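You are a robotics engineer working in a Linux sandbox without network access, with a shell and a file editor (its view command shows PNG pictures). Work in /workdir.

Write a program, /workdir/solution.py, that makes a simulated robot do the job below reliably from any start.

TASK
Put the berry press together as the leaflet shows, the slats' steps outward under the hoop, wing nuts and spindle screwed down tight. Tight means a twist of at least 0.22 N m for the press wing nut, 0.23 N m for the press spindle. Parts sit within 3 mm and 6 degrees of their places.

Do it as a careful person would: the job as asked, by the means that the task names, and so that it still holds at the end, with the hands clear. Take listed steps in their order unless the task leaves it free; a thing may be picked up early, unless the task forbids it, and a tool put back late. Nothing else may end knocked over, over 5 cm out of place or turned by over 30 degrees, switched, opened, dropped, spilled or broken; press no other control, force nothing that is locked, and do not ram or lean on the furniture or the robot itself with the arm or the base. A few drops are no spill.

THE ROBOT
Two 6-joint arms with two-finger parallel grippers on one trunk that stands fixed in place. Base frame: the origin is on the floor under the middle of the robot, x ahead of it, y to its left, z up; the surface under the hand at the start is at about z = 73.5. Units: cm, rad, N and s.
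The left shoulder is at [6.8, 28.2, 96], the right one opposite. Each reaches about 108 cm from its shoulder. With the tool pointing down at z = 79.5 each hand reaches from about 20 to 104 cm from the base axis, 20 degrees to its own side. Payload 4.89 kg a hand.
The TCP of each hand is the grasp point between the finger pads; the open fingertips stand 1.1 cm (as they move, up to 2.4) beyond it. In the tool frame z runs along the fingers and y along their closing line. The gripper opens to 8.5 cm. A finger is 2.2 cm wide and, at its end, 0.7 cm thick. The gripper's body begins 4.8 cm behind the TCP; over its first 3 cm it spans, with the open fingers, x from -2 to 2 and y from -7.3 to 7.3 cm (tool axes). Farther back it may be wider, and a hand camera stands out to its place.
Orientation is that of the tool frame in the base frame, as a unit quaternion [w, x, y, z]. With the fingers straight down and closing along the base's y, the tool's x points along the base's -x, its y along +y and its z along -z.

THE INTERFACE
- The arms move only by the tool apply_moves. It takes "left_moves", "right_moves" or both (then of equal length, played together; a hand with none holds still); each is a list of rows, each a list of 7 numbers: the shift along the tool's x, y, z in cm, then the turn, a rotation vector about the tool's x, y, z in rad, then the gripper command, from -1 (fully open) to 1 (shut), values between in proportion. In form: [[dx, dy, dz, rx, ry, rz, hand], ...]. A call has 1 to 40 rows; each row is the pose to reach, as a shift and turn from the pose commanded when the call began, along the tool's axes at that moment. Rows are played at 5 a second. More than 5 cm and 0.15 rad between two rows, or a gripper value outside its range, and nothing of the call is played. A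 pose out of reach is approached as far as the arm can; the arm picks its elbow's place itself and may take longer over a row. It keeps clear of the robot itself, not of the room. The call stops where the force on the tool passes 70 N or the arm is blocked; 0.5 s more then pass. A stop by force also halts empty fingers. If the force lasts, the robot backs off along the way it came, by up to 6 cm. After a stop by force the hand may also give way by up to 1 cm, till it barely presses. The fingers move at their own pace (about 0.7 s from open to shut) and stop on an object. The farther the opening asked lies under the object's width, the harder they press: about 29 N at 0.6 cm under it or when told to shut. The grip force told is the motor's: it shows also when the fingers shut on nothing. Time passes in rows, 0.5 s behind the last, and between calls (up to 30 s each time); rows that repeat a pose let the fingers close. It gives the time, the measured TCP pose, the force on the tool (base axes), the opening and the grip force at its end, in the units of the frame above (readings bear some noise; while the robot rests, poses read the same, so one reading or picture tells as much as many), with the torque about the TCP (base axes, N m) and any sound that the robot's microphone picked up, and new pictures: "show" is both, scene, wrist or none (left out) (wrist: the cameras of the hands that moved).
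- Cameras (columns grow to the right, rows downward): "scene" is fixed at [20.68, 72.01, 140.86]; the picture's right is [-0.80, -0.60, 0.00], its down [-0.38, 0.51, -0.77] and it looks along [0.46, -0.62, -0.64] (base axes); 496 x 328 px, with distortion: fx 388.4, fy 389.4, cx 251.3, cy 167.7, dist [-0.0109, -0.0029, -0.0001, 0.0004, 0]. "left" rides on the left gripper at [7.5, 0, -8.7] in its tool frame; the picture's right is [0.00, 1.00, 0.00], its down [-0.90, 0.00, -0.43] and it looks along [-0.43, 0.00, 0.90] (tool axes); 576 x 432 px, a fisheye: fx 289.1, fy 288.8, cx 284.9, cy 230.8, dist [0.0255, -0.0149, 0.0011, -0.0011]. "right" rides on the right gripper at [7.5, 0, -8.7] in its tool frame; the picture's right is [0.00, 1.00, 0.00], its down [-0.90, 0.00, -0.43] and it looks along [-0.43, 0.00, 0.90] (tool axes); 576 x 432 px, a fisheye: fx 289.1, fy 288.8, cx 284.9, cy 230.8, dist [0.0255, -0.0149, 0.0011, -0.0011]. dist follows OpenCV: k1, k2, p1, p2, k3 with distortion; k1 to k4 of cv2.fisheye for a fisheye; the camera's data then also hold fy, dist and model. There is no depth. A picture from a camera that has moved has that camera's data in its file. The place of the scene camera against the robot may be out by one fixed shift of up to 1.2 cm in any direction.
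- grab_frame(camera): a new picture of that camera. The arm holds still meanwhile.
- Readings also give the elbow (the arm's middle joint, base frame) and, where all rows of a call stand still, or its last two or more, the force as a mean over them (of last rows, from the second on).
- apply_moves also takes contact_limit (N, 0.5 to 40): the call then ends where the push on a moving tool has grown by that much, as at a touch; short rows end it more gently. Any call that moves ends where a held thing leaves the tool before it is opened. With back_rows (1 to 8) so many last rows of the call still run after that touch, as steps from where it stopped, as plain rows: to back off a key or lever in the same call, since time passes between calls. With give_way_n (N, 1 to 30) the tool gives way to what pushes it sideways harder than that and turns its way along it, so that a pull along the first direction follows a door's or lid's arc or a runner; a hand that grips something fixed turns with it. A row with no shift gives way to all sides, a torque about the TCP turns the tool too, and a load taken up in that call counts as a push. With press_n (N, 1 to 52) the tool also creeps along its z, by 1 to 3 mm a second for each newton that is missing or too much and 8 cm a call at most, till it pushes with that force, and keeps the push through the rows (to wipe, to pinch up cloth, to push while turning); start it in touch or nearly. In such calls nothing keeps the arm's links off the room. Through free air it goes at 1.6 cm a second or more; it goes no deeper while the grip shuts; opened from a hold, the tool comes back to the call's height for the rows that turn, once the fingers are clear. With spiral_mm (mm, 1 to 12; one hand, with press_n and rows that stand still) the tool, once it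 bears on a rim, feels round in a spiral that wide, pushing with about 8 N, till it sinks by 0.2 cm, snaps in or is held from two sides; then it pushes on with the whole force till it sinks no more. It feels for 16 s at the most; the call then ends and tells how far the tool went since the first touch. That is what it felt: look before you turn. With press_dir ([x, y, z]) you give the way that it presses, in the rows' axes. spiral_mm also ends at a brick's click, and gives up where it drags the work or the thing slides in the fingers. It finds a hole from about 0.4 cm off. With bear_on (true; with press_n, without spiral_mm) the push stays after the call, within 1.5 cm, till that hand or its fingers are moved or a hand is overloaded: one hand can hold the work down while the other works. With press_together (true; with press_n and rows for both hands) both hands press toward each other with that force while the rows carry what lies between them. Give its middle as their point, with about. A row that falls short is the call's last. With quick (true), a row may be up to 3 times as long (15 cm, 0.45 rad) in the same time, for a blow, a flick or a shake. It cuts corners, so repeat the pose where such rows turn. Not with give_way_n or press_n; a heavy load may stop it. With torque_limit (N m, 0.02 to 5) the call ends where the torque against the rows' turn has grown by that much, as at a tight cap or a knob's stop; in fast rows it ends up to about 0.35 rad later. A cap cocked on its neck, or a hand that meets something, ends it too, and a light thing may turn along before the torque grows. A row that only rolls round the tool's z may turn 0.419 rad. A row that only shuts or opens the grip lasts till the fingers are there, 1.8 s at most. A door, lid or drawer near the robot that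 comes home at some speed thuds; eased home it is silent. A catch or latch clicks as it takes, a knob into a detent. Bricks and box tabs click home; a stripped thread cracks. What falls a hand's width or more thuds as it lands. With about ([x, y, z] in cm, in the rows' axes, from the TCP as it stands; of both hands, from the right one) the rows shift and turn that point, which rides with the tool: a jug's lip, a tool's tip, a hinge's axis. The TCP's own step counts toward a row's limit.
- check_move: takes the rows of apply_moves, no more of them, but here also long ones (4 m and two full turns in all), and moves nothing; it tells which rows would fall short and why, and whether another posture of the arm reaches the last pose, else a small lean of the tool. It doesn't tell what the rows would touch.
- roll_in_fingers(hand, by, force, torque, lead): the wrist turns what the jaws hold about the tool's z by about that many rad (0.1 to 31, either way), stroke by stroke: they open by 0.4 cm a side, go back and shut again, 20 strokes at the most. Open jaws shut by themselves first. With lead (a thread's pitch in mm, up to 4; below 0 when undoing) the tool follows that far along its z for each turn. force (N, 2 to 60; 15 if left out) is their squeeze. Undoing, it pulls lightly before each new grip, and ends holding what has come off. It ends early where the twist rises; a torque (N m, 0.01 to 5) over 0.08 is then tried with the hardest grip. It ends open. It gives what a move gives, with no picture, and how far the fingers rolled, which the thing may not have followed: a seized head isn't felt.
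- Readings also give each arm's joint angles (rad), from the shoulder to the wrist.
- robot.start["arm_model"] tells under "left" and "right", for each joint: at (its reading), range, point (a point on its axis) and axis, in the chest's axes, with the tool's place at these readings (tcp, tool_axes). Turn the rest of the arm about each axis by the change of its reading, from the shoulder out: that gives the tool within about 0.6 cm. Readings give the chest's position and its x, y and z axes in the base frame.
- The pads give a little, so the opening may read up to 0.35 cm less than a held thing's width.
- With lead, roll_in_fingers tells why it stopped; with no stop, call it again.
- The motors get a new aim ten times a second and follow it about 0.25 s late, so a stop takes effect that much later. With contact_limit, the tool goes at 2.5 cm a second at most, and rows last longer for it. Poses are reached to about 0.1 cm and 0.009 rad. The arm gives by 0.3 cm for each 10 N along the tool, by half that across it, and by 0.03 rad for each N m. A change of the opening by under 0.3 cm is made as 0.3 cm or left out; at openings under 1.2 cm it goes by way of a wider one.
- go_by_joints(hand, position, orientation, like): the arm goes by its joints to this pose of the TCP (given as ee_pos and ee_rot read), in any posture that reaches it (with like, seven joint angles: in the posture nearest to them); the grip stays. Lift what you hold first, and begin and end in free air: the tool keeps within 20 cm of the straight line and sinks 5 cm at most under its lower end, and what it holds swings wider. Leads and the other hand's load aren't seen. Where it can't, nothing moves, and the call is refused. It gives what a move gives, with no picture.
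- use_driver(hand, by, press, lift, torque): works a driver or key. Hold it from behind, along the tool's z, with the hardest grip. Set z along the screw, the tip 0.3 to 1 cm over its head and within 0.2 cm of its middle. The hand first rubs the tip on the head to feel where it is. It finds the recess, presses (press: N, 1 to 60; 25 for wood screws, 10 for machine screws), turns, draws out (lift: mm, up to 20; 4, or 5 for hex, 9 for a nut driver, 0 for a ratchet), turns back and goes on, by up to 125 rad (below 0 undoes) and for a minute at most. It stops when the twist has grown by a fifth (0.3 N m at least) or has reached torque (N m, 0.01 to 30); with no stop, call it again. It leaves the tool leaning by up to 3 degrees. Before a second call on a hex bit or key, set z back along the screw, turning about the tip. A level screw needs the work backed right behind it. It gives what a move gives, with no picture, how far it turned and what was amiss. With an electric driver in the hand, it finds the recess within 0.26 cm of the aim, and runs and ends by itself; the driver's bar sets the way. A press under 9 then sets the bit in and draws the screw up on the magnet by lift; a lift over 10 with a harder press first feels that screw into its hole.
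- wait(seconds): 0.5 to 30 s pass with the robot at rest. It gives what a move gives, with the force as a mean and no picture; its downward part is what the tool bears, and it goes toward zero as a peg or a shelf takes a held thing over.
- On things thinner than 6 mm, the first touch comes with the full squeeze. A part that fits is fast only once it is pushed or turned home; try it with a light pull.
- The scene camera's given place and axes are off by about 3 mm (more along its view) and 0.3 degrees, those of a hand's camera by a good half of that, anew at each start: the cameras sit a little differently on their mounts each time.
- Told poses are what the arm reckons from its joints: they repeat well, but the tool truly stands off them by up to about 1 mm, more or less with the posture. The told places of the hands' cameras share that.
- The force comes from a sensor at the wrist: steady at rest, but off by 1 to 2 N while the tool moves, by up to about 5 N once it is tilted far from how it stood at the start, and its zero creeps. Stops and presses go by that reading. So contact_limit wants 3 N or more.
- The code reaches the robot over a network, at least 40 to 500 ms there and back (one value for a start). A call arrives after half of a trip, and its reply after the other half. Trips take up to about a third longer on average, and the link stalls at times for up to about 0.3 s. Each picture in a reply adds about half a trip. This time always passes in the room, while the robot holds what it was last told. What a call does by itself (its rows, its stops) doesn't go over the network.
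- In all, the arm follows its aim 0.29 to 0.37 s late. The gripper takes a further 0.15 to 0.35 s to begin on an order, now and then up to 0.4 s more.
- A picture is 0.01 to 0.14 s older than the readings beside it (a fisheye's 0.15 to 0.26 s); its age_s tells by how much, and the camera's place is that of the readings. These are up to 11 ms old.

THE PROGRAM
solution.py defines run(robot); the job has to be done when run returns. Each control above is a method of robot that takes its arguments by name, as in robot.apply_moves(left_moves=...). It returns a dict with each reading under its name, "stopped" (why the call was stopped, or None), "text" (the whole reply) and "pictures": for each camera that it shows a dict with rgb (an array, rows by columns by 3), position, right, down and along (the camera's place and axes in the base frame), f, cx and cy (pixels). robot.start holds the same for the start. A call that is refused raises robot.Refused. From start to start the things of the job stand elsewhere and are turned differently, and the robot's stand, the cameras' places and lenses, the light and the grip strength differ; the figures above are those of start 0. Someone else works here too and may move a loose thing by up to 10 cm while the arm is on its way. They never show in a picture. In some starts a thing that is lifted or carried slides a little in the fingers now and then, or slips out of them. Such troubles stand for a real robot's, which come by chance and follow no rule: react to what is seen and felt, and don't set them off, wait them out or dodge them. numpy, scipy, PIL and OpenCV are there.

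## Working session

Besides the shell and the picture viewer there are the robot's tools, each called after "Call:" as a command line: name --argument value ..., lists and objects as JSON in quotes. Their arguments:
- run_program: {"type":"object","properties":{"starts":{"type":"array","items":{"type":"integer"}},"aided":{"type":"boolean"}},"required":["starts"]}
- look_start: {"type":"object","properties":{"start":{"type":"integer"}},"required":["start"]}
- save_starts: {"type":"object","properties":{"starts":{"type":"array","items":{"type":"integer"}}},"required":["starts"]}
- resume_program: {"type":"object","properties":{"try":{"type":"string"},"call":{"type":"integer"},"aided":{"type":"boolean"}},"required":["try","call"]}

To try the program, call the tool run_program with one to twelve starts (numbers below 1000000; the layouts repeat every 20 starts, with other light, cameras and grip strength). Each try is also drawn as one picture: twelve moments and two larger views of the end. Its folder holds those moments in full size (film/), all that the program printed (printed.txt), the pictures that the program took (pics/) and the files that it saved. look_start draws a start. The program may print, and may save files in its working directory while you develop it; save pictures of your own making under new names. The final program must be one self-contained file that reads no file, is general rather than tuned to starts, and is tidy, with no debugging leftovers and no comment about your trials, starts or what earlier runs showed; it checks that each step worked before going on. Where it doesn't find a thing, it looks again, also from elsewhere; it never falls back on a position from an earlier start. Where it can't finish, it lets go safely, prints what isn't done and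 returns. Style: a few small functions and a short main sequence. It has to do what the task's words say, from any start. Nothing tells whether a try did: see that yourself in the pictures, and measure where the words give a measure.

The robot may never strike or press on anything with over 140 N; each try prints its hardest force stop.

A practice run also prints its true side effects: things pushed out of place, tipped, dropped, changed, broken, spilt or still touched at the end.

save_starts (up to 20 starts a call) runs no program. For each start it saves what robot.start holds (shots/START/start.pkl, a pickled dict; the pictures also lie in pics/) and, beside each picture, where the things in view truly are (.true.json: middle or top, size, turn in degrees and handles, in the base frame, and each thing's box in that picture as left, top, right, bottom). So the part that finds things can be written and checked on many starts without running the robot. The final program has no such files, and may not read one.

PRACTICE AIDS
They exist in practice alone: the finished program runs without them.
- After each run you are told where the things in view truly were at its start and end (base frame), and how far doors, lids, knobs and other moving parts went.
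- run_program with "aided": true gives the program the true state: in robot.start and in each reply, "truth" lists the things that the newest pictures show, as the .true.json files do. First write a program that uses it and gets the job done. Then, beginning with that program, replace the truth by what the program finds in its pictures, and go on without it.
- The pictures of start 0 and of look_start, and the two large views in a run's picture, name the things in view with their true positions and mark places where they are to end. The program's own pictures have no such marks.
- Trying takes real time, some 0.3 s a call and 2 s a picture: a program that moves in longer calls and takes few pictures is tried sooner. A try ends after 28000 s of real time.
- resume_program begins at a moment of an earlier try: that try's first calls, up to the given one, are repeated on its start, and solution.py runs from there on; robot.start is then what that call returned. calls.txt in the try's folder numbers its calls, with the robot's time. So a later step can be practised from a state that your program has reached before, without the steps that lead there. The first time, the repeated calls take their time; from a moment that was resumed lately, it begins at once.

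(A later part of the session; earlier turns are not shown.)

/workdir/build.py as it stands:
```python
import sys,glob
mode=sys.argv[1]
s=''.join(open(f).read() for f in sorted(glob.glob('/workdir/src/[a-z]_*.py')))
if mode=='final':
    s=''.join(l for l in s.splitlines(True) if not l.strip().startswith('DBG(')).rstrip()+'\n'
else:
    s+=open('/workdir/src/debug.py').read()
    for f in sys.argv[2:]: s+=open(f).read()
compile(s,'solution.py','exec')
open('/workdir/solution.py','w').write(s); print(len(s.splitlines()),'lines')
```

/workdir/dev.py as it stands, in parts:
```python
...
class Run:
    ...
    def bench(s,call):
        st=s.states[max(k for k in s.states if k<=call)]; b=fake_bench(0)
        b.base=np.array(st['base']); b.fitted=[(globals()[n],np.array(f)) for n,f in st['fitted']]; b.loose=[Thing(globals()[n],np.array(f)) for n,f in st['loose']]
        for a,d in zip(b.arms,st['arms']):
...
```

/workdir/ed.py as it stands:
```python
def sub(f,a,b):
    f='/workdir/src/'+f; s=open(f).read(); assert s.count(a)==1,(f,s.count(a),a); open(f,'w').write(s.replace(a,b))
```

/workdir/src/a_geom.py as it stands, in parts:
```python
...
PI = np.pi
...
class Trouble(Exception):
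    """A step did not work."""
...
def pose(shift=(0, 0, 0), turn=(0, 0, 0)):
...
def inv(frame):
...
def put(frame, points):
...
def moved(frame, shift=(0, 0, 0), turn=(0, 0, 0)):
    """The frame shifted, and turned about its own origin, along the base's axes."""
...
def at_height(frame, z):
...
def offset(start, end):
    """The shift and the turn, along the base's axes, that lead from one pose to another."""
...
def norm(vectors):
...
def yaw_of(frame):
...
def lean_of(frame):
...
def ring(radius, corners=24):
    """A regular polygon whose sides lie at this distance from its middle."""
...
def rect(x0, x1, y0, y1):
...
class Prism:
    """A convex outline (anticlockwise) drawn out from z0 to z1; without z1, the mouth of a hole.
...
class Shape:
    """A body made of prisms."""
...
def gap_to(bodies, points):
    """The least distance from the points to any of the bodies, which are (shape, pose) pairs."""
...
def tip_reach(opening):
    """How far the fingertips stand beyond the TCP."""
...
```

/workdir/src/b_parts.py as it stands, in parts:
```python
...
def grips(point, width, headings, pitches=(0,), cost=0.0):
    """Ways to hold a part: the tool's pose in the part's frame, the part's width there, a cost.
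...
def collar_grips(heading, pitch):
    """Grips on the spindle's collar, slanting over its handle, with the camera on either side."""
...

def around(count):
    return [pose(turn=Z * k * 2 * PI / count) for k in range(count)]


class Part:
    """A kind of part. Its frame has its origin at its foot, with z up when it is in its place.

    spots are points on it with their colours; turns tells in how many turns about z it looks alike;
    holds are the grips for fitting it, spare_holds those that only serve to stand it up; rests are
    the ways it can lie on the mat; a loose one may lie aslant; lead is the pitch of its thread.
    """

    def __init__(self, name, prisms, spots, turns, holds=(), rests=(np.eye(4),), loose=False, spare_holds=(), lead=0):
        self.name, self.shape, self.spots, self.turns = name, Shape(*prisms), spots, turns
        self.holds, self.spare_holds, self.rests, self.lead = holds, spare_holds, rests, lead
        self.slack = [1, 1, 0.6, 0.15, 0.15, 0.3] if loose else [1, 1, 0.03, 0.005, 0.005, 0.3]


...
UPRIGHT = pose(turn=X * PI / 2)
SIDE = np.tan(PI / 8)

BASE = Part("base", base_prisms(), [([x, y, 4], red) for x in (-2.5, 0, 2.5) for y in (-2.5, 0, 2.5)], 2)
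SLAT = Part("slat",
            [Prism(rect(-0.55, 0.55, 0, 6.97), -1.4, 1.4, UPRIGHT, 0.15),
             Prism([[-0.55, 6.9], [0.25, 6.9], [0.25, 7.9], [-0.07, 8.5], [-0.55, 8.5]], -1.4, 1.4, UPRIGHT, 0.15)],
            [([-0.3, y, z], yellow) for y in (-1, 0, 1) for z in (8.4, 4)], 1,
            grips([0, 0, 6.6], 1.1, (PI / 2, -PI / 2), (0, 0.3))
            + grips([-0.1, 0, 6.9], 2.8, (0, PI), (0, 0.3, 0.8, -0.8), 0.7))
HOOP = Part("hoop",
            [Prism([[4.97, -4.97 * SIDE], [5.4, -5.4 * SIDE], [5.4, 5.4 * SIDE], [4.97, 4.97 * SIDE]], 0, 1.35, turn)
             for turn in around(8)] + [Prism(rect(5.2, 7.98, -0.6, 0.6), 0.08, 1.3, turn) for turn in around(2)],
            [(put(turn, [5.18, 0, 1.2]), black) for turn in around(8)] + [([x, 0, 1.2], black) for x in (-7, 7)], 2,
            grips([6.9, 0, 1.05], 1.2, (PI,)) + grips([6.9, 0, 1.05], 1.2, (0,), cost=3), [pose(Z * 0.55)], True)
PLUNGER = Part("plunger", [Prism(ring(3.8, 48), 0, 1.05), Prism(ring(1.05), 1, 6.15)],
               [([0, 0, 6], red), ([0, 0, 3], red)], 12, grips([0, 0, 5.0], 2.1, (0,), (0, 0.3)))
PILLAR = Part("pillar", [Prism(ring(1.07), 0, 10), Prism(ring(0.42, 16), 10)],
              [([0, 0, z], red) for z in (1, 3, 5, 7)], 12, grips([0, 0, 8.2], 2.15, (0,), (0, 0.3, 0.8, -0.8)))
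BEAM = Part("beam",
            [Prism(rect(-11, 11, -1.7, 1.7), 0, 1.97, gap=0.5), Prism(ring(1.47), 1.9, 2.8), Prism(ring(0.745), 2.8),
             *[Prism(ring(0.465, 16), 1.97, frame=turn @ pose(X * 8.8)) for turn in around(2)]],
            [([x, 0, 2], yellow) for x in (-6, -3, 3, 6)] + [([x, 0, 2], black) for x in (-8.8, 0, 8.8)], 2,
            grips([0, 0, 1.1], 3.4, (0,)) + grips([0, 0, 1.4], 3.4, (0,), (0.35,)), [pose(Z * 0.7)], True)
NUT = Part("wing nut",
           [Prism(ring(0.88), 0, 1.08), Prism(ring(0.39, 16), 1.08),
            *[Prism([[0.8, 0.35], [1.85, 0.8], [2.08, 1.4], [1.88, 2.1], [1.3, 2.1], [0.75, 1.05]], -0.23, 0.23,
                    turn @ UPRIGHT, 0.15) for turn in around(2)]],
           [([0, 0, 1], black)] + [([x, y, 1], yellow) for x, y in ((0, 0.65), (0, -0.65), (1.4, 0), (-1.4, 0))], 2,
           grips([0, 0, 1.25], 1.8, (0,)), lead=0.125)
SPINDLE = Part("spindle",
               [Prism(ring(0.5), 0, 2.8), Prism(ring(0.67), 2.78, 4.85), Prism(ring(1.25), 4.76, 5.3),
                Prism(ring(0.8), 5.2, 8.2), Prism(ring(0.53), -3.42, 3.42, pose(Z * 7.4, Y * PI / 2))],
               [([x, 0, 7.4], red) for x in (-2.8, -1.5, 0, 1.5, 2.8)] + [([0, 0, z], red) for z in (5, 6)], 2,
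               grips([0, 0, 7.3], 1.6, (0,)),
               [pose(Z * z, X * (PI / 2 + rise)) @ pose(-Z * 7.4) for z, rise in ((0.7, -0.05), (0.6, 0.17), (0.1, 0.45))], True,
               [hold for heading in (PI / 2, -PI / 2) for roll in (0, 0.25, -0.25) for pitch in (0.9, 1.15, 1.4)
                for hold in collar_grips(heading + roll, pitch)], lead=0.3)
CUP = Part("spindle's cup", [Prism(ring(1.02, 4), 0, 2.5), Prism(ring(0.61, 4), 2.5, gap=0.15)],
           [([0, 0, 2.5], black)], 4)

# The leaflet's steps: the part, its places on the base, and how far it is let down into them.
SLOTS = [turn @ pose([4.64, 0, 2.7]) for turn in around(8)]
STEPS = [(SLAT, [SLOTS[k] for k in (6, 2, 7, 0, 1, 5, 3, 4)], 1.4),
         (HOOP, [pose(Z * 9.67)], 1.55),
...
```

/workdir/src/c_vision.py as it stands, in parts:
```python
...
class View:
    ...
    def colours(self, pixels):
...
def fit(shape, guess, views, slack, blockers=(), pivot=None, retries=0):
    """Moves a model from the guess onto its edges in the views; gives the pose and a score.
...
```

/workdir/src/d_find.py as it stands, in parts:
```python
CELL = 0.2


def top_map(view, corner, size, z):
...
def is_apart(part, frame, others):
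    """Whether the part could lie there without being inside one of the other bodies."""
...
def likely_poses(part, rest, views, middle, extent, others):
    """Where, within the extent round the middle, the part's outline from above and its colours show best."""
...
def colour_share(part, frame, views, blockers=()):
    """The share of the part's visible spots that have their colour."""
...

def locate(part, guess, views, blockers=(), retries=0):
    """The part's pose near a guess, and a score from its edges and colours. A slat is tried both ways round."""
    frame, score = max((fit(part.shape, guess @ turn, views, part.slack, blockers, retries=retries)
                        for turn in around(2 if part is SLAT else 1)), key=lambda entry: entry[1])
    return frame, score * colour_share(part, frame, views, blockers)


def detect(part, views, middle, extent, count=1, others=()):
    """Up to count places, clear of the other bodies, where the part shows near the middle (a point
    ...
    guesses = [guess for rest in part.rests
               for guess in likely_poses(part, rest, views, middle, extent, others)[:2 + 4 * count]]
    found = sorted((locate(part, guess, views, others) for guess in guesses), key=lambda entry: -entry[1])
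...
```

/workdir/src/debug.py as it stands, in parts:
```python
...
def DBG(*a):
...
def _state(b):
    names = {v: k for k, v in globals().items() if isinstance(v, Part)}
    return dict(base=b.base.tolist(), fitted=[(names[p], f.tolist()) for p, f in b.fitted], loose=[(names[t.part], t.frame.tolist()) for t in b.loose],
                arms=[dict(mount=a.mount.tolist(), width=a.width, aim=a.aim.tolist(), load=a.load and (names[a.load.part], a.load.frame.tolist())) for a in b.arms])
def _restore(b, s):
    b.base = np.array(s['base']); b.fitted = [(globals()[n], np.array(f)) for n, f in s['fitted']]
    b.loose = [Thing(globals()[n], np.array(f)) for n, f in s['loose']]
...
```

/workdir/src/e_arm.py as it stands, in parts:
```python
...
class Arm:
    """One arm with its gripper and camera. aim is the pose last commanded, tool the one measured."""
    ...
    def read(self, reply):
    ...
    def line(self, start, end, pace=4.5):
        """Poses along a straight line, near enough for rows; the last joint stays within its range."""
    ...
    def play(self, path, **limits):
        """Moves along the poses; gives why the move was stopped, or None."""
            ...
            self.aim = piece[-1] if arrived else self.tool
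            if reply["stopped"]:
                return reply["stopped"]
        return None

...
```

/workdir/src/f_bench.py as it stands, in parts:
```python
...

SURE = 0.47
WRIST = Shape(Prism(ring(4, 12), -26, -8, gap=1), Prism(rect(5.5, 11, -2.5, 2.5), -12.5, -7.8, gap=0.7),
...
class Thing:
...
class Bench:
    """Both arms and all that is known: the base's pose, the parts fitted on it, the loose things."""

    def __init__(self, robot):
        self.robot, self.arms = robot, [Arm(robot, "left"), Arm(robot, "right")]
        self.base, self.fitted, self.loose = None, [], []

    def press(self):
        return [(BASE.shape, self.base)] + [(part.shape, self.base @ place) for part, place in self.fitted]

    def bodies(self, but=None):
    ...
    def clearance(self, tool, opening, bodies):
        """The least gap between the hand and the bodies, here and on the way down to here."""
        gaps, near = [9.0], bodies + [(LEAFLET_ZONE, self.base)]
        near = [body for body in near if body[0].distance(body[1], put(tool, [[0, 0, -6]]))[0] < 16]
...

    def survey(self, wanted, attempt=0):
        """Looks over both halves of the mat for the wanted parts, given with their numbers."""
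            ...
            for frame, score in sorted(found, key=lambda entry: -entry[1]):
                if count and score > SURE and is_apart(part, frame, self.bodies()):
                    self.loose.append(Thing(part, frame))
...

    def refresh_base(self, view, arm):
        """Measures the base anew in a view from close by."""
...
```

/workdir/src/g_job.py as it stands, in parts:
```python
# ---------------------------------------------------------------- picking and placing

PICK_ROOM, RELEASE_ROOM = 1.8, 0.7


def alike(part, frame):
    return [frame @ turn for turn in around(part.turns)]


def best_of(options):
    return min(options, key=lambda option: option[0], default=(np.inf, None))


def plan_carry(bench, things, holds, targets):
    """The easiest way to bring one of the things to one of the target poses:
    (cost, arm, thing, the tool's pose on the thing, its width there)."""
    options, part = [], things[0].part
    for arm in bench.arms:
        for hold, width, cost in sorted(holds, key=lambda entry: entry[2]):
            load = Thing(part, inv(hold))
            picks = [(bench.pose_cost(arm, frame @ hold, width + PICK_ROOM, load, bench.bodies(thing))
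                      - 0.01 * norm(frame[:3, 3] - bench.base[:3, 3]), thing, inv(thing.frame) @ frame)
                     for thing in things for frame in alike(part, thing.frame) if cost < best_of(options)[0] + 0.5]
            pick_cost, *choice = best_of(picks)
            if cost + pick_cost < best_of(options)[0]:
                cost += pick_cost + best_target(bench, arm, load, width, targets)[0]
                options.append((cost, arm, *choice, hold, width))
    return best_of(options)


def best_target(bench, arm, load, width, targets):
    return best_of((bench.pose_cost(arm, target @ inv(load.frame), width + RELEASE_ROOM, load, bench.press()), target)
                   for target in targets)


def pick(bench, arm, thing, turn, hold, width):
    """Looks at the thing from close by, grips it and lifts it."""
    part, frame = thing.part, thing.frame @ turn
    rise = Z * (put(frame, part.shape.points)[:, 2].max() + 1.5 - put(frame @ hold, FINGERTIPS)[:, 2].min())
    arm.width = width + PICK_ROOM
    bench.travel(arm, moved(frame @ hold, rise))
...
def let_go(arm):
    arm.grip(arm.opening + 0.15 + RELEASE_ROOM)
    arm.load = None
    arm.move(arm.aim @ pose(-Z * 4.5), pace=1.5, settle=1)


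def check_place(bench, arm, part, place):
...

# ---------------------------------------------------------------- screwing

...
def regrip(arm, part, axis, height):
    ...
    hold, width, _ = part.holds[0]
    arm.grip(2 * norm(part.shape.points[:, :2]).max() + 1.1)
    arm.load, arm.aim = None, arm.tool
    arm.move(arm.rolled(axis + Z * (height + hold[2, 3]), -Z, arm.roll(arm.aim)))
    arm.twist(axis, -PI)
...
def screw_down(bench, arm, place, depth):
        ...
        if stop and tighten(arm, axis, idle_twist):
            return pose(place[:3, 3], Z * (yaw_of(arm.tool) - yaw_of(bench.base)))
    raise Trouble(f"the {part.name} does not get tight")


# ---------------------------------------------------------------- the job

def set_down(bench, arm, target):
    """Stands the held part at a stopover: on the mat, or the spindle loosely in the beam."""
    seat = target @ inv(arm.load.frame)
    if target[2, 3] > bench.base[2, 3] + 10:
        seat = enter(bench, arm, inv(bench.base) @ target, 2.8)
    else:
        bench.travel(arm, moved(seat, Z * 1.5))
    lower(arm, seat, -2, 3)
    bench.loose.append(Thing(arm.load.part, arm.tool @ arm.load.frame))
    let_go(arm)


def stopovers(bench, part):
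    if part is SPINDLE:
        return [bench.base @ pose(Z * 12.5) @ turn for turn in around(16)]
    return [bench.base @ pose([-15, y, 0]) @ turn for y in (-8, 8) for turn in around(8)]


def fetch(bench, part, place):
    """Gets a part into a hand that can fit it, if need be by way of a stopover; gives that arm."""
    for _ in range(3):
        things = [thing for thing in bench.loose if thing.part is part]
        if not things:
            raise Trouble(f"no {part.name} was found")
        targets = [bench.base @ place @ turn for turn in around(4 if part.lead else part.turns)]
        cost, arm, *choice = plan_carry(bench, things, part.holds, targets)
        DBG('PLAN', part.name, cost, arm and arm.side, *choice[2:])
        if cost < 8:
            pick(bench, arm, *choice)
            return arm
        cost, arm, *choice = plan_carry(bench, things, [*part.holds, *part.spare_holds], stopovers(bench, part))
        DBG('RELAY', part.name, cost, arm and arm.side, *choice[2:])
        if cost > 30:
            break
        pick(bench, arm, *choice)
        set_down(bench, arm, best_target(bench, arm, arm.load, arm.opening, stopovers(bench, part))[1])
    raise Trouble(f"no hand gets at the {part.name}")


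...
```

View /tmp/m.png

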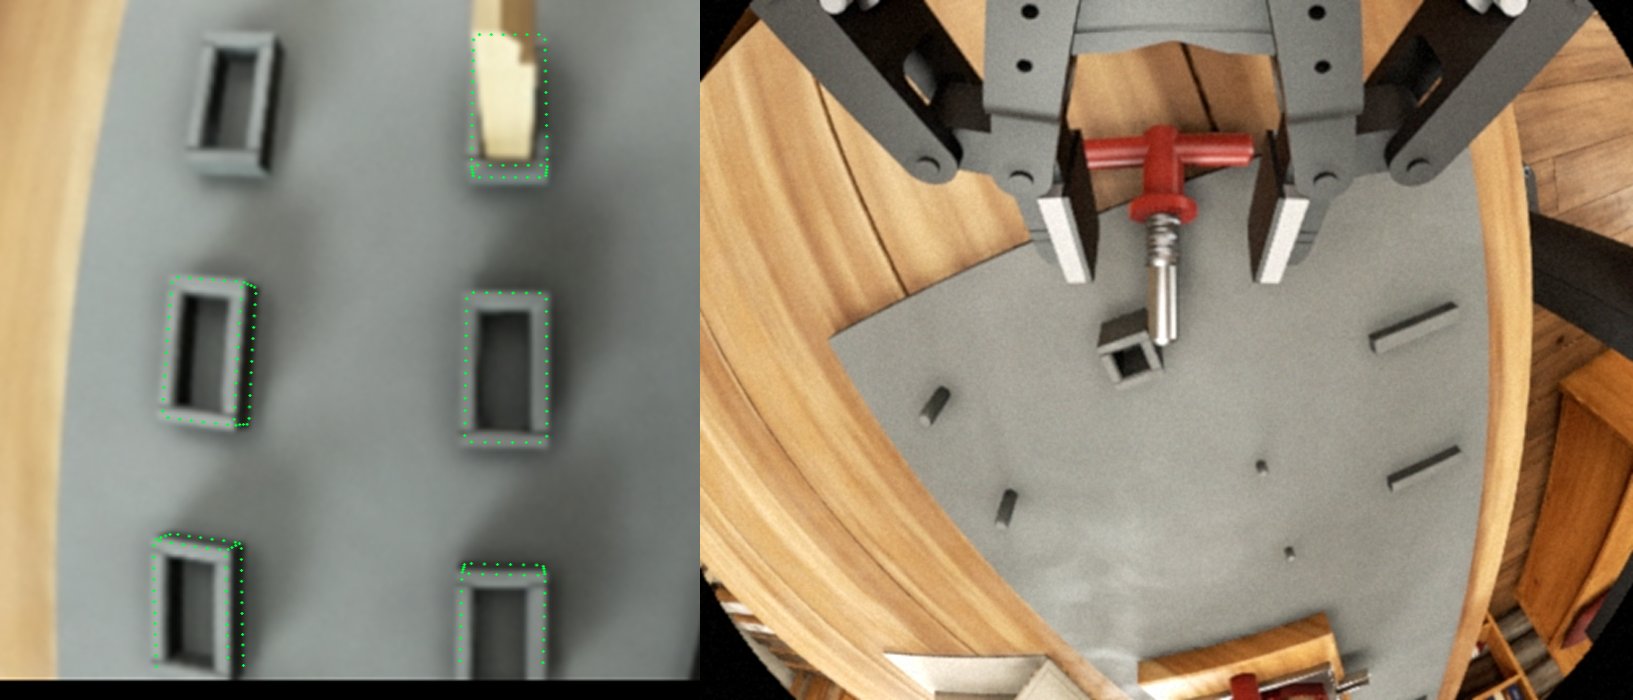

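```bash
cd /workdir && cp -r src /tmp/src_old && cat > /tmp/e.py <<'E'
exec(open('/workdir/ed.py').read())
# ---- parts
sub('b_parts.py','''def around(count):
    return [pose(turn=Z * k * 2 * PI / count) for k in range(count)]
''','''def around(count):
    return [pose(turn=Z * k * 2 * PI / count) for k in range(count)]


def lying(turn, middle, height):
    """A part's pose when it is turned over, with this point of its axis at this height over the mat."""
    return pose(Z * height, turn) @ pose(-Z * middle)
''')
sub('b_parts.py','''    holds are the grips for fitting it, spare_holds those that only serve to stand it up; rests are
    the ways it can lie on the mat; a loose one may lie aslant; lead is the pitch of its thread.
    """

    def __init__(self, name, prisms, spots, turns, holds=(), rests=(np.eye(4),), loose=False, spare_holds=(), lead=0):
        self.name, self.shape, self.spots, self.turns = name, Shape(*prisms), spots, turns
        self.holds, self.spare_holds, self.rests, self.lead = holds, spare_holds, rests, lead
        self.slack = [1, 1, 0.6, 0.15, 0.15, 0.3] if loose else [1, 1, 0.03, 0.005, 0.005, 0.3]
''','''    holds are the grips for fitting it, spare_holds those that only serve to stand it up or shift it;
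    rests are its poses on the mat besides standing; lead is the pitch of its thread.
    """

    def __init__(self, name, prisms, spots, turns, holds=(), spare_holds=(), rests=(), lead=0):
        self.name, self.shape, self.spots, self.turns = name, Shape(*prisms), spots, turns
        self.holds, self.spare_holds, self.rests, self.lead = holds, spare_holds, [np.eye(4), *rests], lead

    def alike(self, frame):
        return [frame @ turn for turn in around(self.turns)]

    def either_end(self, frame):
        """The pose and, for a lying slat or pillar, that with its ends swapped."""
        swaps = self in (SLAT, PILLAR) and lean_of(frame) > 1
        return [frame, frame @ pose(2 * self.shape.heart, X * PI)] if swaps else [frame]
''')
s=open('/workdir/src/b_parts.py').read()
s=s[:s.index('SLAT = Part(')]+'''SLAT = Part(
    "slat",
    [Prism(rect(-0.55, 0.55, 0, 6.97), -1.4, 1.4, UPRIGHT, 0.15),
     Prism([[-0.55, 6.9], [0.25, 6.9], [0.25, 7.9], [-0.07, 8.5], [-0.55, 8.5]], -1.4, 1.4, UPRIGHT, 0.15)],
    [([-0.3, y, z], yellow) for y in (-1, 0, 1) for z in (8.3, 4)], 1,
    holds=grips([0, 0, 6.6], 1.1, ACROSS, (0, 0.3)) + grips([-0.1, 0, 6.9], 2.8, ALONG, (0, 0.3), 0.7),
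    spare_holds=[hold for width, headings in ((2.8, ALONG), (1.1, ACROSS))
                 for heights, pitches, cost in (((6.3,), (0.7, 0.95), 0), ((7.6, 4.6), (0.7, 0.95), 1),
                                                ((4.25,), (PI / 2,), 0), ((1.5, 6.5), (PI / 2,), 1))
                 for z in heights for hold in grips([0, 0, z], width, headings, both_ways(*pitches), cost)],
    rests=[lying(-Y * PI / 2, 4.25, 0.55), lying(X * PI / 2, 4.25, 1.4)])
HOOP = Part(
    "hoop",
    [Prism([[4.97, -4.97 * SIDE], [5.4, -5.4 * SIDE], [5.4, 5.4 * SIDE], [4.97, 4.97 * SIDE]], 0, 1.35, turn)
     for turn in around(8)] + [Prism(rect(5.2, 7.98, -0.6, 0.6), 0.08, 1.3, turn) for turn in around(2)],
    [(put(turn, [5.18, 0, 1.2]), black) for turn in around(8)] + [([x, 0, 1.2], black) for x in (-7, 7)], 2,
    holds=grips([6.9, 0, 1.05], 1.2, (PI,)) + grips([6.9, 0, 1.05], 1.2, (0,), cost=3), rests=[pose(Z * 0.55)])
PLUNGER = Part(
    "plunger", [Prism(ring(3.8, 48), 0, 1.05), Prism(ring(1.05), 1, 6.15)], [([0, 0, 6], red), ([0, 0, 3], red)], 12,
    holds=grips([0, 0, 5.0], 2.1, (0,), (0, 0.3)), spare_holds=grips([0, 0, 5.0], 2.1, (0,), both_ways(1.05, 1.3)),
    rests=[lying(Y * 2.065, 3, 2.42)])
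PILLAR = Part(
    "pillar", [Prism(ring(1.07), 0, 10), Prism(ring(0.42, 16), 10)], [([0, 0, z], red) for z in (1, 3, 5, 7)], 12,
    holds=grips([0, 0, 8.2], 2.15, (0,), (0, 0.3, *both_ways(0.8))),
    spare_holds=grips([0, 0, 7], 2.15, (0,), both_ways(1.0)) + grips([0, 0, 5], 2.15, (0,), (PI / 2,)),
    rests=[lying(Y * PI / 2, 5, 1.07)])
BEAM = Part(
    "beam",
    [Prism(rect(-11, 11, -1.7, 1.7), 0, 1.97, gap=0.5), Prism(ring(1.47), 1.9, 2.8), Prism(ring(0.745), 2.8),
     *[Prism(ring(0.465, 16), 1.97, frame=turn @ pose(X * 8.8)) for turn in around(2)]],
    [([x, 0, 2], yellow) for x in (-6, -3, 3, 6)] + [([x, 0, 2], black) for x in (-8.8, 0, 8.8)], 2,
    holds=grips([0, 0, 1.1], 3.4, (0,)) + grips([0, 0, 1.4], 3.4, (0,), (0.35,)), rests=[pose(Z * 0.7)])
NUT = Part(
    "wing nut",
    [Prism(ring(0.88), 0, 1.08), Prism(ring(0.39, 16), 1.08),
     *[Prism([[0.8, 0.35], [1.85, 0.8], [2.08, 1.4], [1.88, 2.1], [1.3, 2.1], [0.75, 1.05]], -0.23, 0.23,
             turn @ UPRIGHT, 0.15) for turn in around(2)]],
    [([0, 0, 1], black)] + [([x, y, 1], yellow) for x, y in ((0, 0.65), (0, -0.65), (1.4, 0), (-1.4, 0))], 2,
    holds=grips([0, 0, 1.25], 1.8, (0,)), spare_holds=grips([0, 0, 1.5], 4.15, (PI / 2,), (0, -0.55, 1.0)),
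    rests=[lying(X * PI / 2, 1, 0.88), lying(X * 2.14, 1, 0.78)], lead=0.125)
SPINDLE = Part(
    "spindle",
    [Prism(ring(0.5), 0, 2.8), Prism(ring(0.67), 2.78, 4.85), Prism(ring(1.25), 4.76, 5.3),
     Prism(ring(0.8), 5.2, 8.2), Prism(ring(0.53), -3.42, 3.42, pose(Z * 7.4, Y * PI / 2))],
    [([x, 0, 7.4], red) for x in (-2.8, -1.5, 0, 1.5, 2.8)] + [([0, 0, z], red) for z in (5, 6)], 2,
    holds=grips([0, 0, 7.3], 1.6, (0,)),
    spare_holds=[hold for heading in ACROSS for roll in (0, 0.25, -0.25) for pitch in (0.9, 1.15, 1.4)
                 for hold in collar_grips(heading + roll, pitch)],
    rests=[lying(X * (PI / 2 + rise), 7.4, z) for rise, z in ((-0.16, 1.6), (-0.05, 0.7), (0.17, 0.7), (0.45, 0.1))],
    lead=0.6)
CUP = Part("spindle's cup", [Prism(ring(1.02, 4), 0, 2.5), Prism(ring(0.61, 4), 2.5, gap=0.15)],
           [([0, 0, 2.5], black)], 4)

# What the slats and the pillars stand in at first.
STANDS = {SLAT: Shape(Prism(rect(-1, 1, -1.85, 1.85), 0, 1.2)), PILLAR: Shape(Prism(ring(0.35, 8), 0, 2.5))}

# The leaflet's steps: the part, its place on the base, and how far it is let down into that.
STEPS = [*[(SLAT, around(8)[k] @ pose([4.64, 0, 2.7]), 1.4) for k in (6, 2, 7, 0, 1, 5, 3, 4)],
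         (HOOP, pose(Z * 9.67), 1.55),
         (PLUNGER, pose(Z * 4.05), 7.2),
         *[(PILLAR, pose([0, y, 2.5]), 13.7) for y in (8.8, -8.8)],
         (BEAM, pose(Z * 12.5, Z * PI / 2), 3.7),
         *[(NUT, pose([0, y, 14.5]), 1.7) for y in (8.8, -8.8)],
         (SPINDLE, pose(Z * 10.54), 4.76)]


'''
s=s.replace('''SIDE = np.tan(PI / 8)
''','''SIDE = np.tan(PI / 8)
ALONG, ACROSS = (0, PI), (PI / 2, -PI / 2)
''').replace('''def around(count):''','''def both_ways(*angles):
    return [sign * angle for angle in angles for sign in (1, -1)]


def around(count):''')
open('/workdir/src/b_parts.py','w').write(s)

# ---- finding
sub('d_find.py','''CELL = 0.2
''','''CELL = 0.2
LEVEL, ASLANT = [1, 1, 0.03, 0.005, 0.005, 0.3], [1, 1, 0.6, 0.15, 0.15, 0.3]
''')
sub('d_find.py','''    """The part's pose near a guess, and a score from its edges and colours. A slat is tried both ways round."""
    frame, score = max((fit(part.shape, guess @ turn, views, part.slack, blockers, retries=retries)
                        for turn in around(2 if part is SLAT else 1)), key=lambda entry: entry[1])
    return frame, score * colour_share(part, frame, views, blockers)
''','''    """The part's pose near a guess, and a score from its edges and colours. A slat is tried each way round.
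    What stands is taken to stand level, unless it fits clearly better aslant."""
    guesses = [frame @ turn for frame in part.either_end(guess) for turn in around(2)] if part is SLAT else [guess]
    stands = lean_of(guess) < 0.03 and part not in (HOOP, BEAM, SPINDLE)
    frame, score = likeliest(fit(part.shape, frame, views, LEVEL if stands else ASLANT, blockers, retries=retries)
                             for frame in guesses)
    if stands and retries:
        other, better = fit(part.shape, frame, views, ASLANT, blockers, retries=retries)
        if better > score + 0.1:
            frame, score = other, better
    return frame, score * colour_share(part, frame, views, blockers)
''')
sub('d_find.py','''def locate(part''','''def likeliest(fits):
    return max(fits, key=lambda entry: entry[1])


def locate(part''')
sub('d_find.py','''likely_poses(part, rest, views, middle, extent, others)[:2 + 4 * count]]''','''likely_poses(part, rest, views, middle, extent, others)[:2 + 4 * count]]''')

# ---- arm
sub('e_arm.py','''            if reply["stopped"]:
                return reply["stopped"]
''','''            if self.load and self.opening < 0.3:
                name, self.load = self.load.part.name, None
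                raise Trouble(f"the {name} slipped out of the fingers")
            if reply["stopped"]:
                return reply["stopped"]
''')
E
python3 /tmp/e.py && cat > /tmp/e.py <<'E'
exec(open('/workdir/ed.py').read())
sub('f_bench.py','''SURE = 0.47''','''LIKELY, SURE = 0.4, 0.45''')
sub('f_bench.py','''    """Both arms and all that is known: the base's pose, the parts fitted on it, the loose things."""

    def __init__(self, robot):
        self.robot, self.arms = robot, [Arm(robot, "left"), Arm(robot, "right")]
        self.base, self.fitted, self.loose = None, [], []

    def press(self):
        return [(BASE.shape, self.base)] + [(part.shape, self.base @ place) for part, place in self.fitted]
''','''    """Both arms and all that is known: the base's pose (mat is its first one), the pose on the base of
    each step's part once it is fitted, the loose things, their stands, and where a pick has failed."""

    def __init__(self, robot):
        self.arms = [Arm(robot, "left"), Arm(robot, "right")]
        self.base, self.mat, self.fitted = None, None, {}
        self.loose, self.stands, self.misses = [], [], []

    def open_steps(self):
        return [step for step in range(len(STEPS)) if step not in self.fitted]

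    def press(self):
        return [(BASE.shape, self.base)] + [(STEPS[step][0].shape, self.base @ place)
                                            for step, place in self.fitted.items()]
''')
sub('f_bench.py','''bodies + [(LEAFLET_ZONE, self.base)]''','''bodies + self.stands + [(LEAFLET_ZONE, self.mat)]''')
s=open('/workdir/src/f_bench.py').read()
a,b=s.index('    def survey('),s.index('    def refresh_base(')
s=s[:a]+'''    def view_press(self):
        arm = self.nearer_arm(self.base[:3, 3])
        views = [self.look_from(arm, put(self.base, Z * 25), roll) for roll in (-2.1, 0, 2.1)]
        self.refresh_base(views, arm)
        return views

    def perched(self, part, views):
        """Fits of the part as it would stand on the way down into an open place."""
        turns = [pose(turn=Z * yaw) for yaw in np.arange(0, PI, 0.3 if part.lead else PI)]
        guesses = [[self.base @ moved(place, Z * height) @ turn for turn in turns for height in np.arange(0, depth, 0.9)]
                   for other, place, depth in (STEPS[step] for step in self.open_steps()) if other is part]
        firsts = [likeliest(fit(part.shape, guess, views, ASLANT, self.press()) for guess in group) for group in guesses]
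        return [locate(part, frame, views, self.press(), retries=3) for frame, _ in firsts]

    def survey(self, attempt, press_views=()):
        """Looks over both halves of the mat for the parts that are still to be fitted. After the first
        attempt it looks from elsewhere, and for the next part also on the table and on the press."""
        wanted = [STEPS[step][0] for step in self.open_steps()] + [CUP]
        shift = put(pose(turn=Z * 2.4 * attempt), X * 7 * min(attempt, 1))
        areas = [([self.look_from(arm, put(self.mat, shift + [x, side * y, 25])) for x, y in ((-9, 20), (6, 35))],
                  put(self.mat, [-6, side * 28, 0]), (32, 38)) for arm, side in zip(self.arms, (1, -1))]
        self.loose = []
        for part in filter(wanted.count, (BEAM, HOOP, PLUNGER, PILLAR, SPINDLE, SLAT, NUT, CUP)):
            count, places, found = wanted.count(part), areas, []
            if press_views and part is wanted[0]:
                places = areas + [(views, middle - Z * 0.9, extent) for views, middle, extent in areas]
                places += [(press_views, put(self.base, Z * level), (20, 20)) for level in (0, 2.6, 4.05)]
                found = self.perched(part, press_views)
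            found += [entry for views, middle, extent in places
                      for entry in detect(part, views, middle, extent, count, self.bodies())
                      if is_apart(part, entry[0], self.bodies())]
            found = [(frame, score - 0.1 * sum(norm(put(frame, part.shape.heart) - miss) < 2 for miss in self.misses))
                     for frame, score in found]
            DBG('survey', part.name, sorted([round(float(s), 2) for _, s in found])[::-1][:count + 2])
            for frame, score in sorted(found, key=lambda entry: -entry[1]):
                if count and score > LIKELY and is_apart(part, frame, self.bodies()[len(self.press()):]):
                    DBG('   at', inv(self.base) @ frame, score) if attempt and part is wanted[0] else None
                    self.loose.append(Thing(part, frame))
                    count -= 1

    def refresh_base(self, views, arm):
        """Measures the base anew in views from close by."""
        held = [(arm.load.part.shape, arm.tool @ arm.load.frame)] if arm.load else []
        for retries in (0, 6):
            frame, score = fit(BASE.shape, self.base, views, [0.5, 0.5, 0.001, 1e-4, 1e-4, 0.05],
                               self.bodies()[1:] + held, retries=retries)
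            DBG('  base', offset(self.base, frame), score)
            if score > 0.4:
                self.base = frame
                return
        raise Trouble("the base is not where it was")


'''
open('/workdir/src/f_bench.py','w').write(s)
E
python3 /tmp/e.py; grep -h " base \[" runs/021_start*/log.txt | awk '{print $NF}' | sort -n | head -8 | tr '\n' ' '; grep -h -A12 "PLAN hoop" runs/021_start[1256]/log.txt | grep -E "pick|slip|held" | cut -c1-140
```

```text
0.23] 0.27] 0.32] 0.37] 0.39 0.44 0.49 0.54 c164 v49 pick hoop left [58.54 35.66 74.86]r[76. 0.8 4.3] [-0. 0.02 0.01]d[0.4 -0.2 -0.1] 0.52
c169 v50 slip? [0.01 0.03 -0.03]d[-0. 0.8 0.2] 0.55
c169 v50 held [0.02 0.03 -0.02]d[-0. 0. 0.1] 0.53 1.20
c171 v51 slip? [-0.01 -0.02 0.03]d[0.1 0.5 -0.1] 0.51
c171 v51 held [0. -0.02 0.02]d[0. -0. -0.] 0.52 1.20
c173 v52 slip? [-0.04 -0. 0.02]d[-0. 0.6 -0.] 0.51
c173 v52 held [-0.01 -0. 0.01]d[-0. -0. 0.] 0.51 1.20
c175 v47 pick hoop left [50.82 34.86 75.18]r[89.2 0.2 0.1] [-0.01 0.02 0.1]d[-1. 0.5 -0.2] 0.52
c180 v48 slip? [0.07 0.02 0.]d[-0.1 0.2 0.1] 0.50
c180 v48 held [0.06 0.02 -0.]d[-0. 0. 0.] 0.49 1.21
c182 v49 slip? [0.07 -0.01 0.01]d[0. 0.5 -0.] 0.44
c182 v49 held [0.04 -0. 0.]d[-0. 0. -0.] 0.42 1.21
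c155 v47 pick hoop left [62.45 39.57 74.83]r[79.9 2.8 3.1] [-0.03 0.01 0.08]d[-0.6 -0.1 -0.1] 0.49
c160 v48 slip? [0.03 0.02 -0.01]d[-0.1 0.4 0.1] 0.50
c160 v48 held [0.03 0.02 -0.01]d[-0. 0. 0.1] 0.50 1.19
c162 v49 slip? [-0.05 -0.01 -0.03]d[0. 0.2 -0.1] 0.51
c162 v49 held [-0.03 -0.01 -0.02]d[0. 0. -0.] 0.50 1.19
c155 v47 pick hoop left [48.6 34.39 74.88]r[71.2 -3.3 4.] [0.05 0.01 -0.01]d[0.6 0.5 0.1] 0.50
c160 v48 slip? [0.02 0. -0.06]d[0.1 0.4 0.] 0.53
c160 v48 held [0.02 -0. -0.04]d[0. 0.1 0.] 0.51 1.20
c162 v49 slip? [0. 0.02 0.]d[0. -0.2 0.1] 0.50
c162 v49 held [-0. 0.01 0.]d[-0. -0. 0.] 0.49 1.20
c164 v50 slip? [0. -0.01 0.02]d[0.1 -0.5 -0.1] 0.48
c164 v50 held [-0.01 -0.01 0.01]d[0. -0. -0.] 0.49 1.20
```

```bash
cd /workdir && cat > /tmp/e.py <<'E'
exec(open('/workdir/ed.py').read())
sub('f_bench.py','LIKELY, SURE = 0.4, 0.45','SURE = 0.4')
sub('f_bench.py','score > LIKELY','score > SURE')
old=open('/workdir/src/g_job.py').read()
screw=old[old.index('# ---------------------------------------------------------------- screwing'):old.index('# ---------------------------------------------------------------- the job')]
open('/workdir/src/g_pick.py','w').write('''# ---------------------------------------------------------------- picking

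PICK_ROOM, RELEASE_ROOM = 1.8, 0.7


def cheapest(options):
    return min(options, key=lambda option: option[0], default=(np.inf, None))


def hand_on(part, frame, hold, width):
    """The tool's pose for a hold, lifted if need be to keep the fingertips off the mat."""
    tips = np.c_[rect(-1.1, 1.1, -width / 2, width / 2), np.full(4, tip_reach(width))]
    sunk = put(frame, part.shape.points)[:, 2].min() + 0.15 - put(frame @ hold, tips)[:, 2].min()
    return moved(frame @ hold, Z * max(0, sunk))


def best_target(bench, arm, load, width, targets, bodies):
    return cheapest((bench.pose_cost(arm, target @ inv(load.frame), width + RELEASE_ROOM, load, bodies)
                     + 5 * (lean_of(target) > 0.1), target) for target in targets)


def plan_carry(bench, things, holds, targets, surcharge=0):
    """The easiest way to bring one of the things to one of the target poses:
    (cost, arm, thing, the thing's pose, the hold on it, its width there)."""
    options, part = [], things[0].part
    for hold, width, cost in sorted(holds, key=lambda entry: entry[2]):
        load, cost = Thing(part, inv(hold)), cost + surcharge
        for arm in bench.arms if cost < cheapest(options)[0] + 0.5 else ():
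            pick_cost, *choice = cheapest(
                (bench.pose_cost(arm, hand_on(part, frame, hold, width), width + PICK_ROOM, load, bench.bodies(thing))
                 - 0.01 * norm(frame[:3, 3] - bench.base[:3, 3]), thing, frame)
                for thing in things for end in part.either_end(thing.frame) for frame in part.alike(end))
            if cost + pick_cost < cheapest(options)[0]:
                place_cost = best_target(bench, arm, load, width, targets, bench.bodies(choice[0]))[0]
                options.append((cost + pick_cost + place_cost, arm, *choice, hold, width))
    return cheapest(options)


def sight(bench, arm, thing, frame, hold, width):
    """Brings the hand over the thing, looking at it on the way; tells whether it lies as was thought."""
    part, views = thing.part, []
    tool = hand_on(part, frame, hold, width)
    hover = moved(tool, Z * (put(frame, part.shape.points)[:, 2].max() + 1.5 - put(tool, FINGERTIPS)[:, 2].min()))
    arm.width = width + PICK_ROOM
    bench.travel(arm, bench.raised(moved(hover, Z * 5)))
    views.append(arm.look())
    arm.move(hover, pace=3, settle=1)
    views.append(arm.look())
    thing.frame, score = locate(part, frame, views, bench.bodies(thing), retries=3)
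    DBG('sight', part.name, arm.side, thing.frame, offset(frame, thing.frame), score)
    if score < SURE:
        bench.misses.append(put(frame, part.shape.heart))
        raise Trouble(f"the {part.name} is not where it was")
    return norm(offset(frame, thing.frame)[3:]) < 0.3


def pick(bench, arm, thing, hold, width):
    """Grips the thing under the hand and lifts it."""
    part, tool = thing.part, hand_on(thing.part, thing.frame, hold, width)
    arm.move(at_height(tool, arm.aim[2, 3] - 1))
    for force in (6, 8):
        if not arm.move(tool, pace=0.4, contact_limit=force) or offset(tool, arm.tool)[2] < 0.3:
            break
    short = offset(tool, arm.tool)[2]
    if short < 0.5:
        arm.grip(0)
    DBG('  gripped', offset(tool, arm.tool), arm.opening, arm.force)
    if short >= 0.5 or abs(arm.opening + 0.1 - width) > 0.4:
        bench.misses.append(put(thing.frame, part.shape.heart))
        raise Trouble(f"the fingers missed the {part.name}")
    bench.loose.remove(thing)
    arm.load = Thing(part, inv(moved(tool, Z * short)) @ thing.frame)
    arm.move(moved(arm.aim, Z * 3.5), pace=1, settle=1)
    measure_load(bench, arm, arm.look())


def measure_load(bench, arm, view):
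    """Measures how the held part sits between the pads, where it may have slid."""
    part = arm.load.part
    (frame, score), (slipped, better) = (
        fit(part.shape, view.tool @ arm.load.frame, [view], slack, bench.bodies(), view.tool @ pose(Z * 1.5), retries=3)
        for slack in ([0.03, 0.03, 0.03, 0.003, 0.002, 0.003], [0.5, 0.03, 0.25, 0.01, 0.15, 0.01]))
    DBG('  slip?', offset(arm.load.frame, inv(view.tool) @ slipped), better)
    if better > score + 0.06:
        frame, score = slipped, better
    DBG('  held', offset(arm.load.frame, inv(view.tool) @ frame), score, arm.opening)
    if score < 0.2:
        raise Trouble(f"the {part.name} does not sit in the fingers as it should")
    arm.load.frame = inv(view.tool) @ frame


''')
open('/workdir/src/h_place.py','w').write('''# ---------------------------------------------------------------- placing

# The hoop's way onto the slats: its shift toward its low side, its height over its seat, its tilt.
HOOP_WAY = [(0, 2.6, 0), (0.4, 2.8, 0.17), (0.4, 1.1, 0.17), (-0.35, 1.2, 0.17), (-0.35, 0.45, 0), (0, 0.4, 0)]


def line_up(bench, arm, place):
    """Brings the held part to a pose on the base, by sight; gives the tool's pose there."""
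    bench.travel(arm, bench.raised(bench.base @ place @ inv(arm.load.frame), arm.load))
    for _ in range(4):
        view = arm.look()
        measure_load(bench, arm, view)
        bench.refresh_base([view], arm)
        miss = offset(arm.tool @ arm.load.frame, bench.base @ place)
        DBG('  miss', miss, 'lag', offset(arm.aim, arm.tool))
        goal = bench.base @ place @ inv(arm.load.frame)
        if norm(miss[:3]) < 0.15 and norm(miss[3:]) < 0.02:
            break
        arm.move(at_height(goal, max(arm.aim[2, 3], goal[2, 3] + 0.8)), goal, pace=3, settle=1)
    return goal


def lower(arm, seat, height, force):
    """Lets the load down to a height over its seat, slowly at the end; gives the height it got to."""
    goal = moved(seat, Z * height)
    near = moved(goal, Z * min(1.2, offset(goal, arm.aim)[2]))
    arm.play(arm.line(arm.aim, near, 0.45) + arm.line(near, goal, 0.13), contact_limit=force)
    DBG('  lowered', offset(seat @ arm.load.frame, arm.tool @ arm.load.frame), arm.force, arm.moment)
    return offset(seat, arm.tool)[2]


def enter(bench, arm, place, depth):
    """Starts the held part into its place; where it lands on the rim, it tries close beside.
    Gives the tool's pose with the part seated."""
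    hover = line_up(bench, arm, moved(place, Z * (depth + 0.8)))
    sidesteps = [np.zeros(3)] + [put(turn, Y * r) for r, n in ((0.1, 4), (0.19, 8), (0.28, 8)) for turn in around(n)]
    for sidestep in sidesteps:
        seat = moved(hover, (bench.base @ place)[:3, :3] @ sidestep - Z * (depth + 0.8))
        arm.move(moved(seat, Z * (depth + 0.6)))
        if lower(arm, seat, depth - 0.6, 4) < depth - 0.42:
            return seat
    raise Trouble(f"the {arm.load.part.name} does not go into its place")


def insert(bench, arm, place, depth):
    seat = enter(bench, arm, place, depth)
    if not any(lower(arm, seat, -0.35, force) < 0.25 for force in (8, 10, 12)):
        raise Trouble(f"the {arm.load.part.name} does not go all the way down")


def hook_on_hoop(bench, arm, place):
    """Hooks the tilted hoop over one half of the slats, draws it back over the other half and levels it.
    Where it catches, it goes back the same way and tries with another side low."""
    for eighths in (7, 9, 1, -1):
        line_up(bench, arm, moved(place, Z * HOOP_WAY[0][1]))
        seat, low = bench.base @ place, put(pose(turn=Z * (yaw_of(bench.base) + eighths * PI / 8)), X)
        way = [moved(seat, low * shift + Z * height, np.cross(Z, low) * tilt) @ inv(arm.load.frame)
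               for shift, height, tilt in HOOP_WAY]
        caught = next((k for k in range(1, len(way)) if arm.move(way[k], pace=0.2, contact_limit=4)), None)
        DBG('  hooked', caught, offset(seat, arm.tool @ arm.load.frame), arm.force, arm.moment)
        if not caught:
            lower(arm, seat @ inv(arm.load.frame), -0.05, 4)
            return
        arm.move(*way[caught - 1::-1], pace=0.2)
    raise Trouble("the hoop does not go over the slats")


def let_go(arm):
    arm.load = None
    arm.grip(arm.opening + 0.15 + RELEASE_ROOM)
    arm.move(arm.aim @ pose(-Z * 4.5), pace=1.5, settle=1)


def check_place(bench, step, views, least):
    """Counts the step as done if its part shows in its place with at least this score."""
    part, place, _ = STEPS[step]
    bench.fitted.pop(step, None)
    slack = [0.2, 0.2, 0.2, 0.01, 0.01, 0.3] if part.lead else [0.4, 0.4, 0.3, 0.05, 0.05, 0.05]
    frame, score = likeliest(fit(part.shape, bench.base @ place @ pose(turn=Z * yaw), views, slack, bench.press(), retries=2)
                             for yaw in np.arange(0, PI, 0.3 if part.lead else PI))
    miss = put(frame, part.shape.heart) - put(bench.base @ place, part.shape.heart)
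    DBG('  placed', step, part.name, miss, np.degrees(lean_of(frame)), score, colour_share(part, frame, views, bench.press()))
    if score > least and norm(miss[:2]) < 0.35 and abs(miss[2]) < 0.45 and lean_of(frame) < 0.07:
        bench.fitted[step] = inv(bench.base) @ frame if part.lead else place


'''+screw)
open('/workdir/src/i_job.py','w').write('''# ---------------------------------------------------------------- the job

def stopovers(bench, part, attitudes, but=None):
    """Free places on the mat before the base where the part can be put down, turned like one of the attitudes."""
    frames = []
    for attitude in attitudes:
        rest = moved(attitude, -put(attitude, part.shape.heart))
        rest = moved(rest, -Z * put(rest, part.shape.points)[:, 2].min())
        frames += [pose([-15, y, 0]) @ turn @ rest for y in (-8, 0, 8) for turn in around(8)]
    return [bench.mat @ frame for frame in frames if put(frame, part.shape.points)[:, 0].min() > -21
            and gap_to(bench.bodies(but), put(bench.mat @ frame, part.shape.points[::5])) > 1]


def standing_places(bench, part, but=None):
    """Where the part can be stood up: the spindle loosely in the beam, the others on the mat.
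    The squat ones also right themselves from a lean."""
    if part is SPINDLE:
        return [bench.base @ pose(Z * 12.5) @ turn for turn in around(16)]
    leans = {NUT: both_ways(X * 0.5), PLUNGER: both_ways(Y * 0.5)}.get(part, [])
    return stopovers(bench, part, [np.eye(4)] + [pose(turn=lean) for lean in leans], but)


def set_down(bench, arm):
    """Puts the held part down, standing if it can be, else turned as it is."""
    load, part = arm.load, arm.load.part
    cost, target = best_target(bench, arm, load, arm.opening, standing_places(bench, part), bench.bodies())
    if cost > 30:
        targets = stopovers(bench, part, [arm.tool @ load.frame])
        cost, target = best_target(bench, arm, load, arm.opening, targets, bench.bodies())
    DBG('set down', part.name, cost, target)
    if cost == np.inf:
        raise Trouble(f"there is no room to put the {part.name} down")
    seat = target @ inv(load.frame)
    if target[2, 3] > bench.base[2, 3] + 10:
        seat = enter(bench, arm, inv(bench.base) @ target, 2.8)
    else:
        bench.travel(arm, moved(seat, Z * 2))
    any(lower(arm, seat, -1, force) < 0.3 for force in (3, 4))
    bench.loose.append(Thing(part, arm.tool @ load.frame))
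    let_go(arm)


def plan_fetch(bench, part, place):
    """Plans to take a part straight to its place, else to stand it up first, else to shift it into the open.
    Gives the plan, and whether it leads to the place."""
    things = [thing for thing in bench.loose if thing.part is part]
    if not things:
        raise Trouble(f"no {part.name} was found")
    direct = plan_carry(bench, things, part.holds, [bench.base @ place @ turn for turn in around(4 if part.lead else part.turns)])
    plan, holds = direct, [*part.holds, *part.spare_holds]
    for thing in things:
        if plan[0] > 10:
            plan = cheapest([plan, plan_carry(bench, [thing], holds, standing_places(bench, part, thing), 8)])
        if plan[0] > 25:
            plan = cheapest([plan, plan_carry(bench, [thing], holds, stopovers(bench, part, [thing.frame], thing), 20)])
    DBG('PLAN', part.name, plan[0], plan is direct, plan[1] and plan[1].side, *plan[4:])
    if plan[0] > 70:
        raise Trouble(f"no hand gets at the {part.name}")
    return plan[1:], plan is direct


def fetch(bench, part, place):
    """Gets a part into a hand that can fit it; gives that arm."""
    for _ in range(6):
        (arm, thing, frame, hold, width), is_direct = plan_fetch(bench, part, place)
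        if sight(bench, arm, thing, frame, hold, width):
            pick(bench, arm, thing, hold, width)
            if is_direct:
                return arm
            set_down(bench, arm)
    raise Trouble(f"no hand gets a good hold of the {part.name}")


def do_step(bench, step):
    part, place, depth = STEPS[step]
    arm = fetch(bench, part, place)
    if part.lead:
        screw_down(bench, arm, place, depth)
    else:
        cost, target = best_target(bench, arm, arm.load, arm.opening, part.alike(bench.base @ place), bench.bodies())
        if part is HOOP:
            hook_on_hoop(bench, arm, inv(bench.base) @ target)
        else:
            insert(bench, arm, inv(bench.base) @ target, depth)
    let_go(arm)
    bench.fitted[step], views = place, [arm.look()]
    bench.refresh_base(views, arm)
    check_place(bench, step, views, 0.35)
    if step not in bench.fitted:
        raise Trouble(f"the {part.name} does not sit in its place")


def free_hands(bench):
    for arm in bench.arms:
        if arm.load:
            set_down(bench, arm)
        elif arm.width == 0:
            let_go(arm)


def get_bearings(bench):
    bench.find_base()
    for arm in bench.arms:
        bench.calibrate(arm)
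    bench.mat = bench.base
    bench.survey(0)
    bench.stands = [(STANDS[thing.part], thing.frame) for thing in bench.loose if thing.part in STANDS]


def take_stock(bench, attempt):
    """After a trouble: sees anew what sits on the press, and where the other parts lie."""
    free_hands(bench)
    views = bench.view_press()
    current = STEPS[bench.open_steps()[0]][0]
    for step, (part, _, _) in enumerate(STEPS):
        if not part.lead and (part is current or (part, current) == (SLAT, HOOP)):
            check_place(bench, step, views, 0.35 if step in bench.fitted else 0.5)
    bench.survey(attempt, views)


def run(robot):
    bench = Bench(robot)
    for attempt in range(14):
        try:
            if bench.mat is None:
                get_bearings(bench)
            else:
                take_stock(bench, attempt)
            for step in bench.open_steps():
                do_step(bench, step)
        except (Trouble, robot.Refused) as trouble:
            print(f"Trouble: {trouble}")
            DBG('TROUBLE', trouble)
        if not bench.open_steps():
            break
    try:
        free_hands(bench)
        for arm in bench.arms:
            bench.park(arm)
    except (Trouble, robot.Refused) as trouble:
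        print(f"Trouble: {trouble}")
    missing = [STEPS[step][0].name for step in bench.open_steps()]
    print(f"Not fitted: {', '.join(missing)}." if missing else "The press is put together.")


''')
import os; os.remove('/workdir/src/g_job.py')
sub('h_place.py','''            return pose(place[:3, 3], Z * (yaw_of(arm.tool) - yaw_of(bench.base)))
''','''            return
''')
sub('h_place.py','''    arm.grip(2 * norm(part.shape.points[:, :2]).max() + 1.1)
    arm.load, arm.aim = None, arm.tool
''','''    arm.load = None
    arm.grip(2 * norm(part.shape.points[:, :2]).max() + 1.1)
    arm.aim = arm.tool
''')
sub('debug.py','''fitted=[(names[p], f.tolist()) for p, f in b.fitted],''','''mat=None if b.mat is None else b.mat.tolist(), fitted={k: f.tolist() for k, f in b.fitted.items()},
                stands=[('SLAT' if s is STANDS[SLAT] else 'PILLAR', f.tolist()) for s, f in b.stands],''')
sub('debug.py','''b.fitted = [(globals()[n], np.array(f)) for n, f in s['fitted']]''','''b.mat = np.array(s.get('mat') or s['base'])
    b.fitted = {k: np.array(f) for k, f in (s['fitted'].items() if isinstance(s['fitted'], dict) else enumerate(f for _, f in s['fitted']))}
    b.stands = [(STANDS[globals()[n]], np.array(f)) for n, f in s.get('stands', [])]''')
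s=open('/workdir/dev.py').read()
a,b=s.index("        b.base=np.array(st['base'])"),s.index("        return b\ndef fake")
d=open('/workdir/src/debug.py').read()
s=s[:a]+"        _restore(b,st)\n"+s[b:]+"_d=open('/workdir/src/debug.py').read(); exec(_d[_d.index('def _restore'):_d.index('class _Spy')])\n"
open('/workdir/dev.py','w').write(s)
E
python3 /tmp/e.py && python3 build.py dev
```

```text
1263 lines
```

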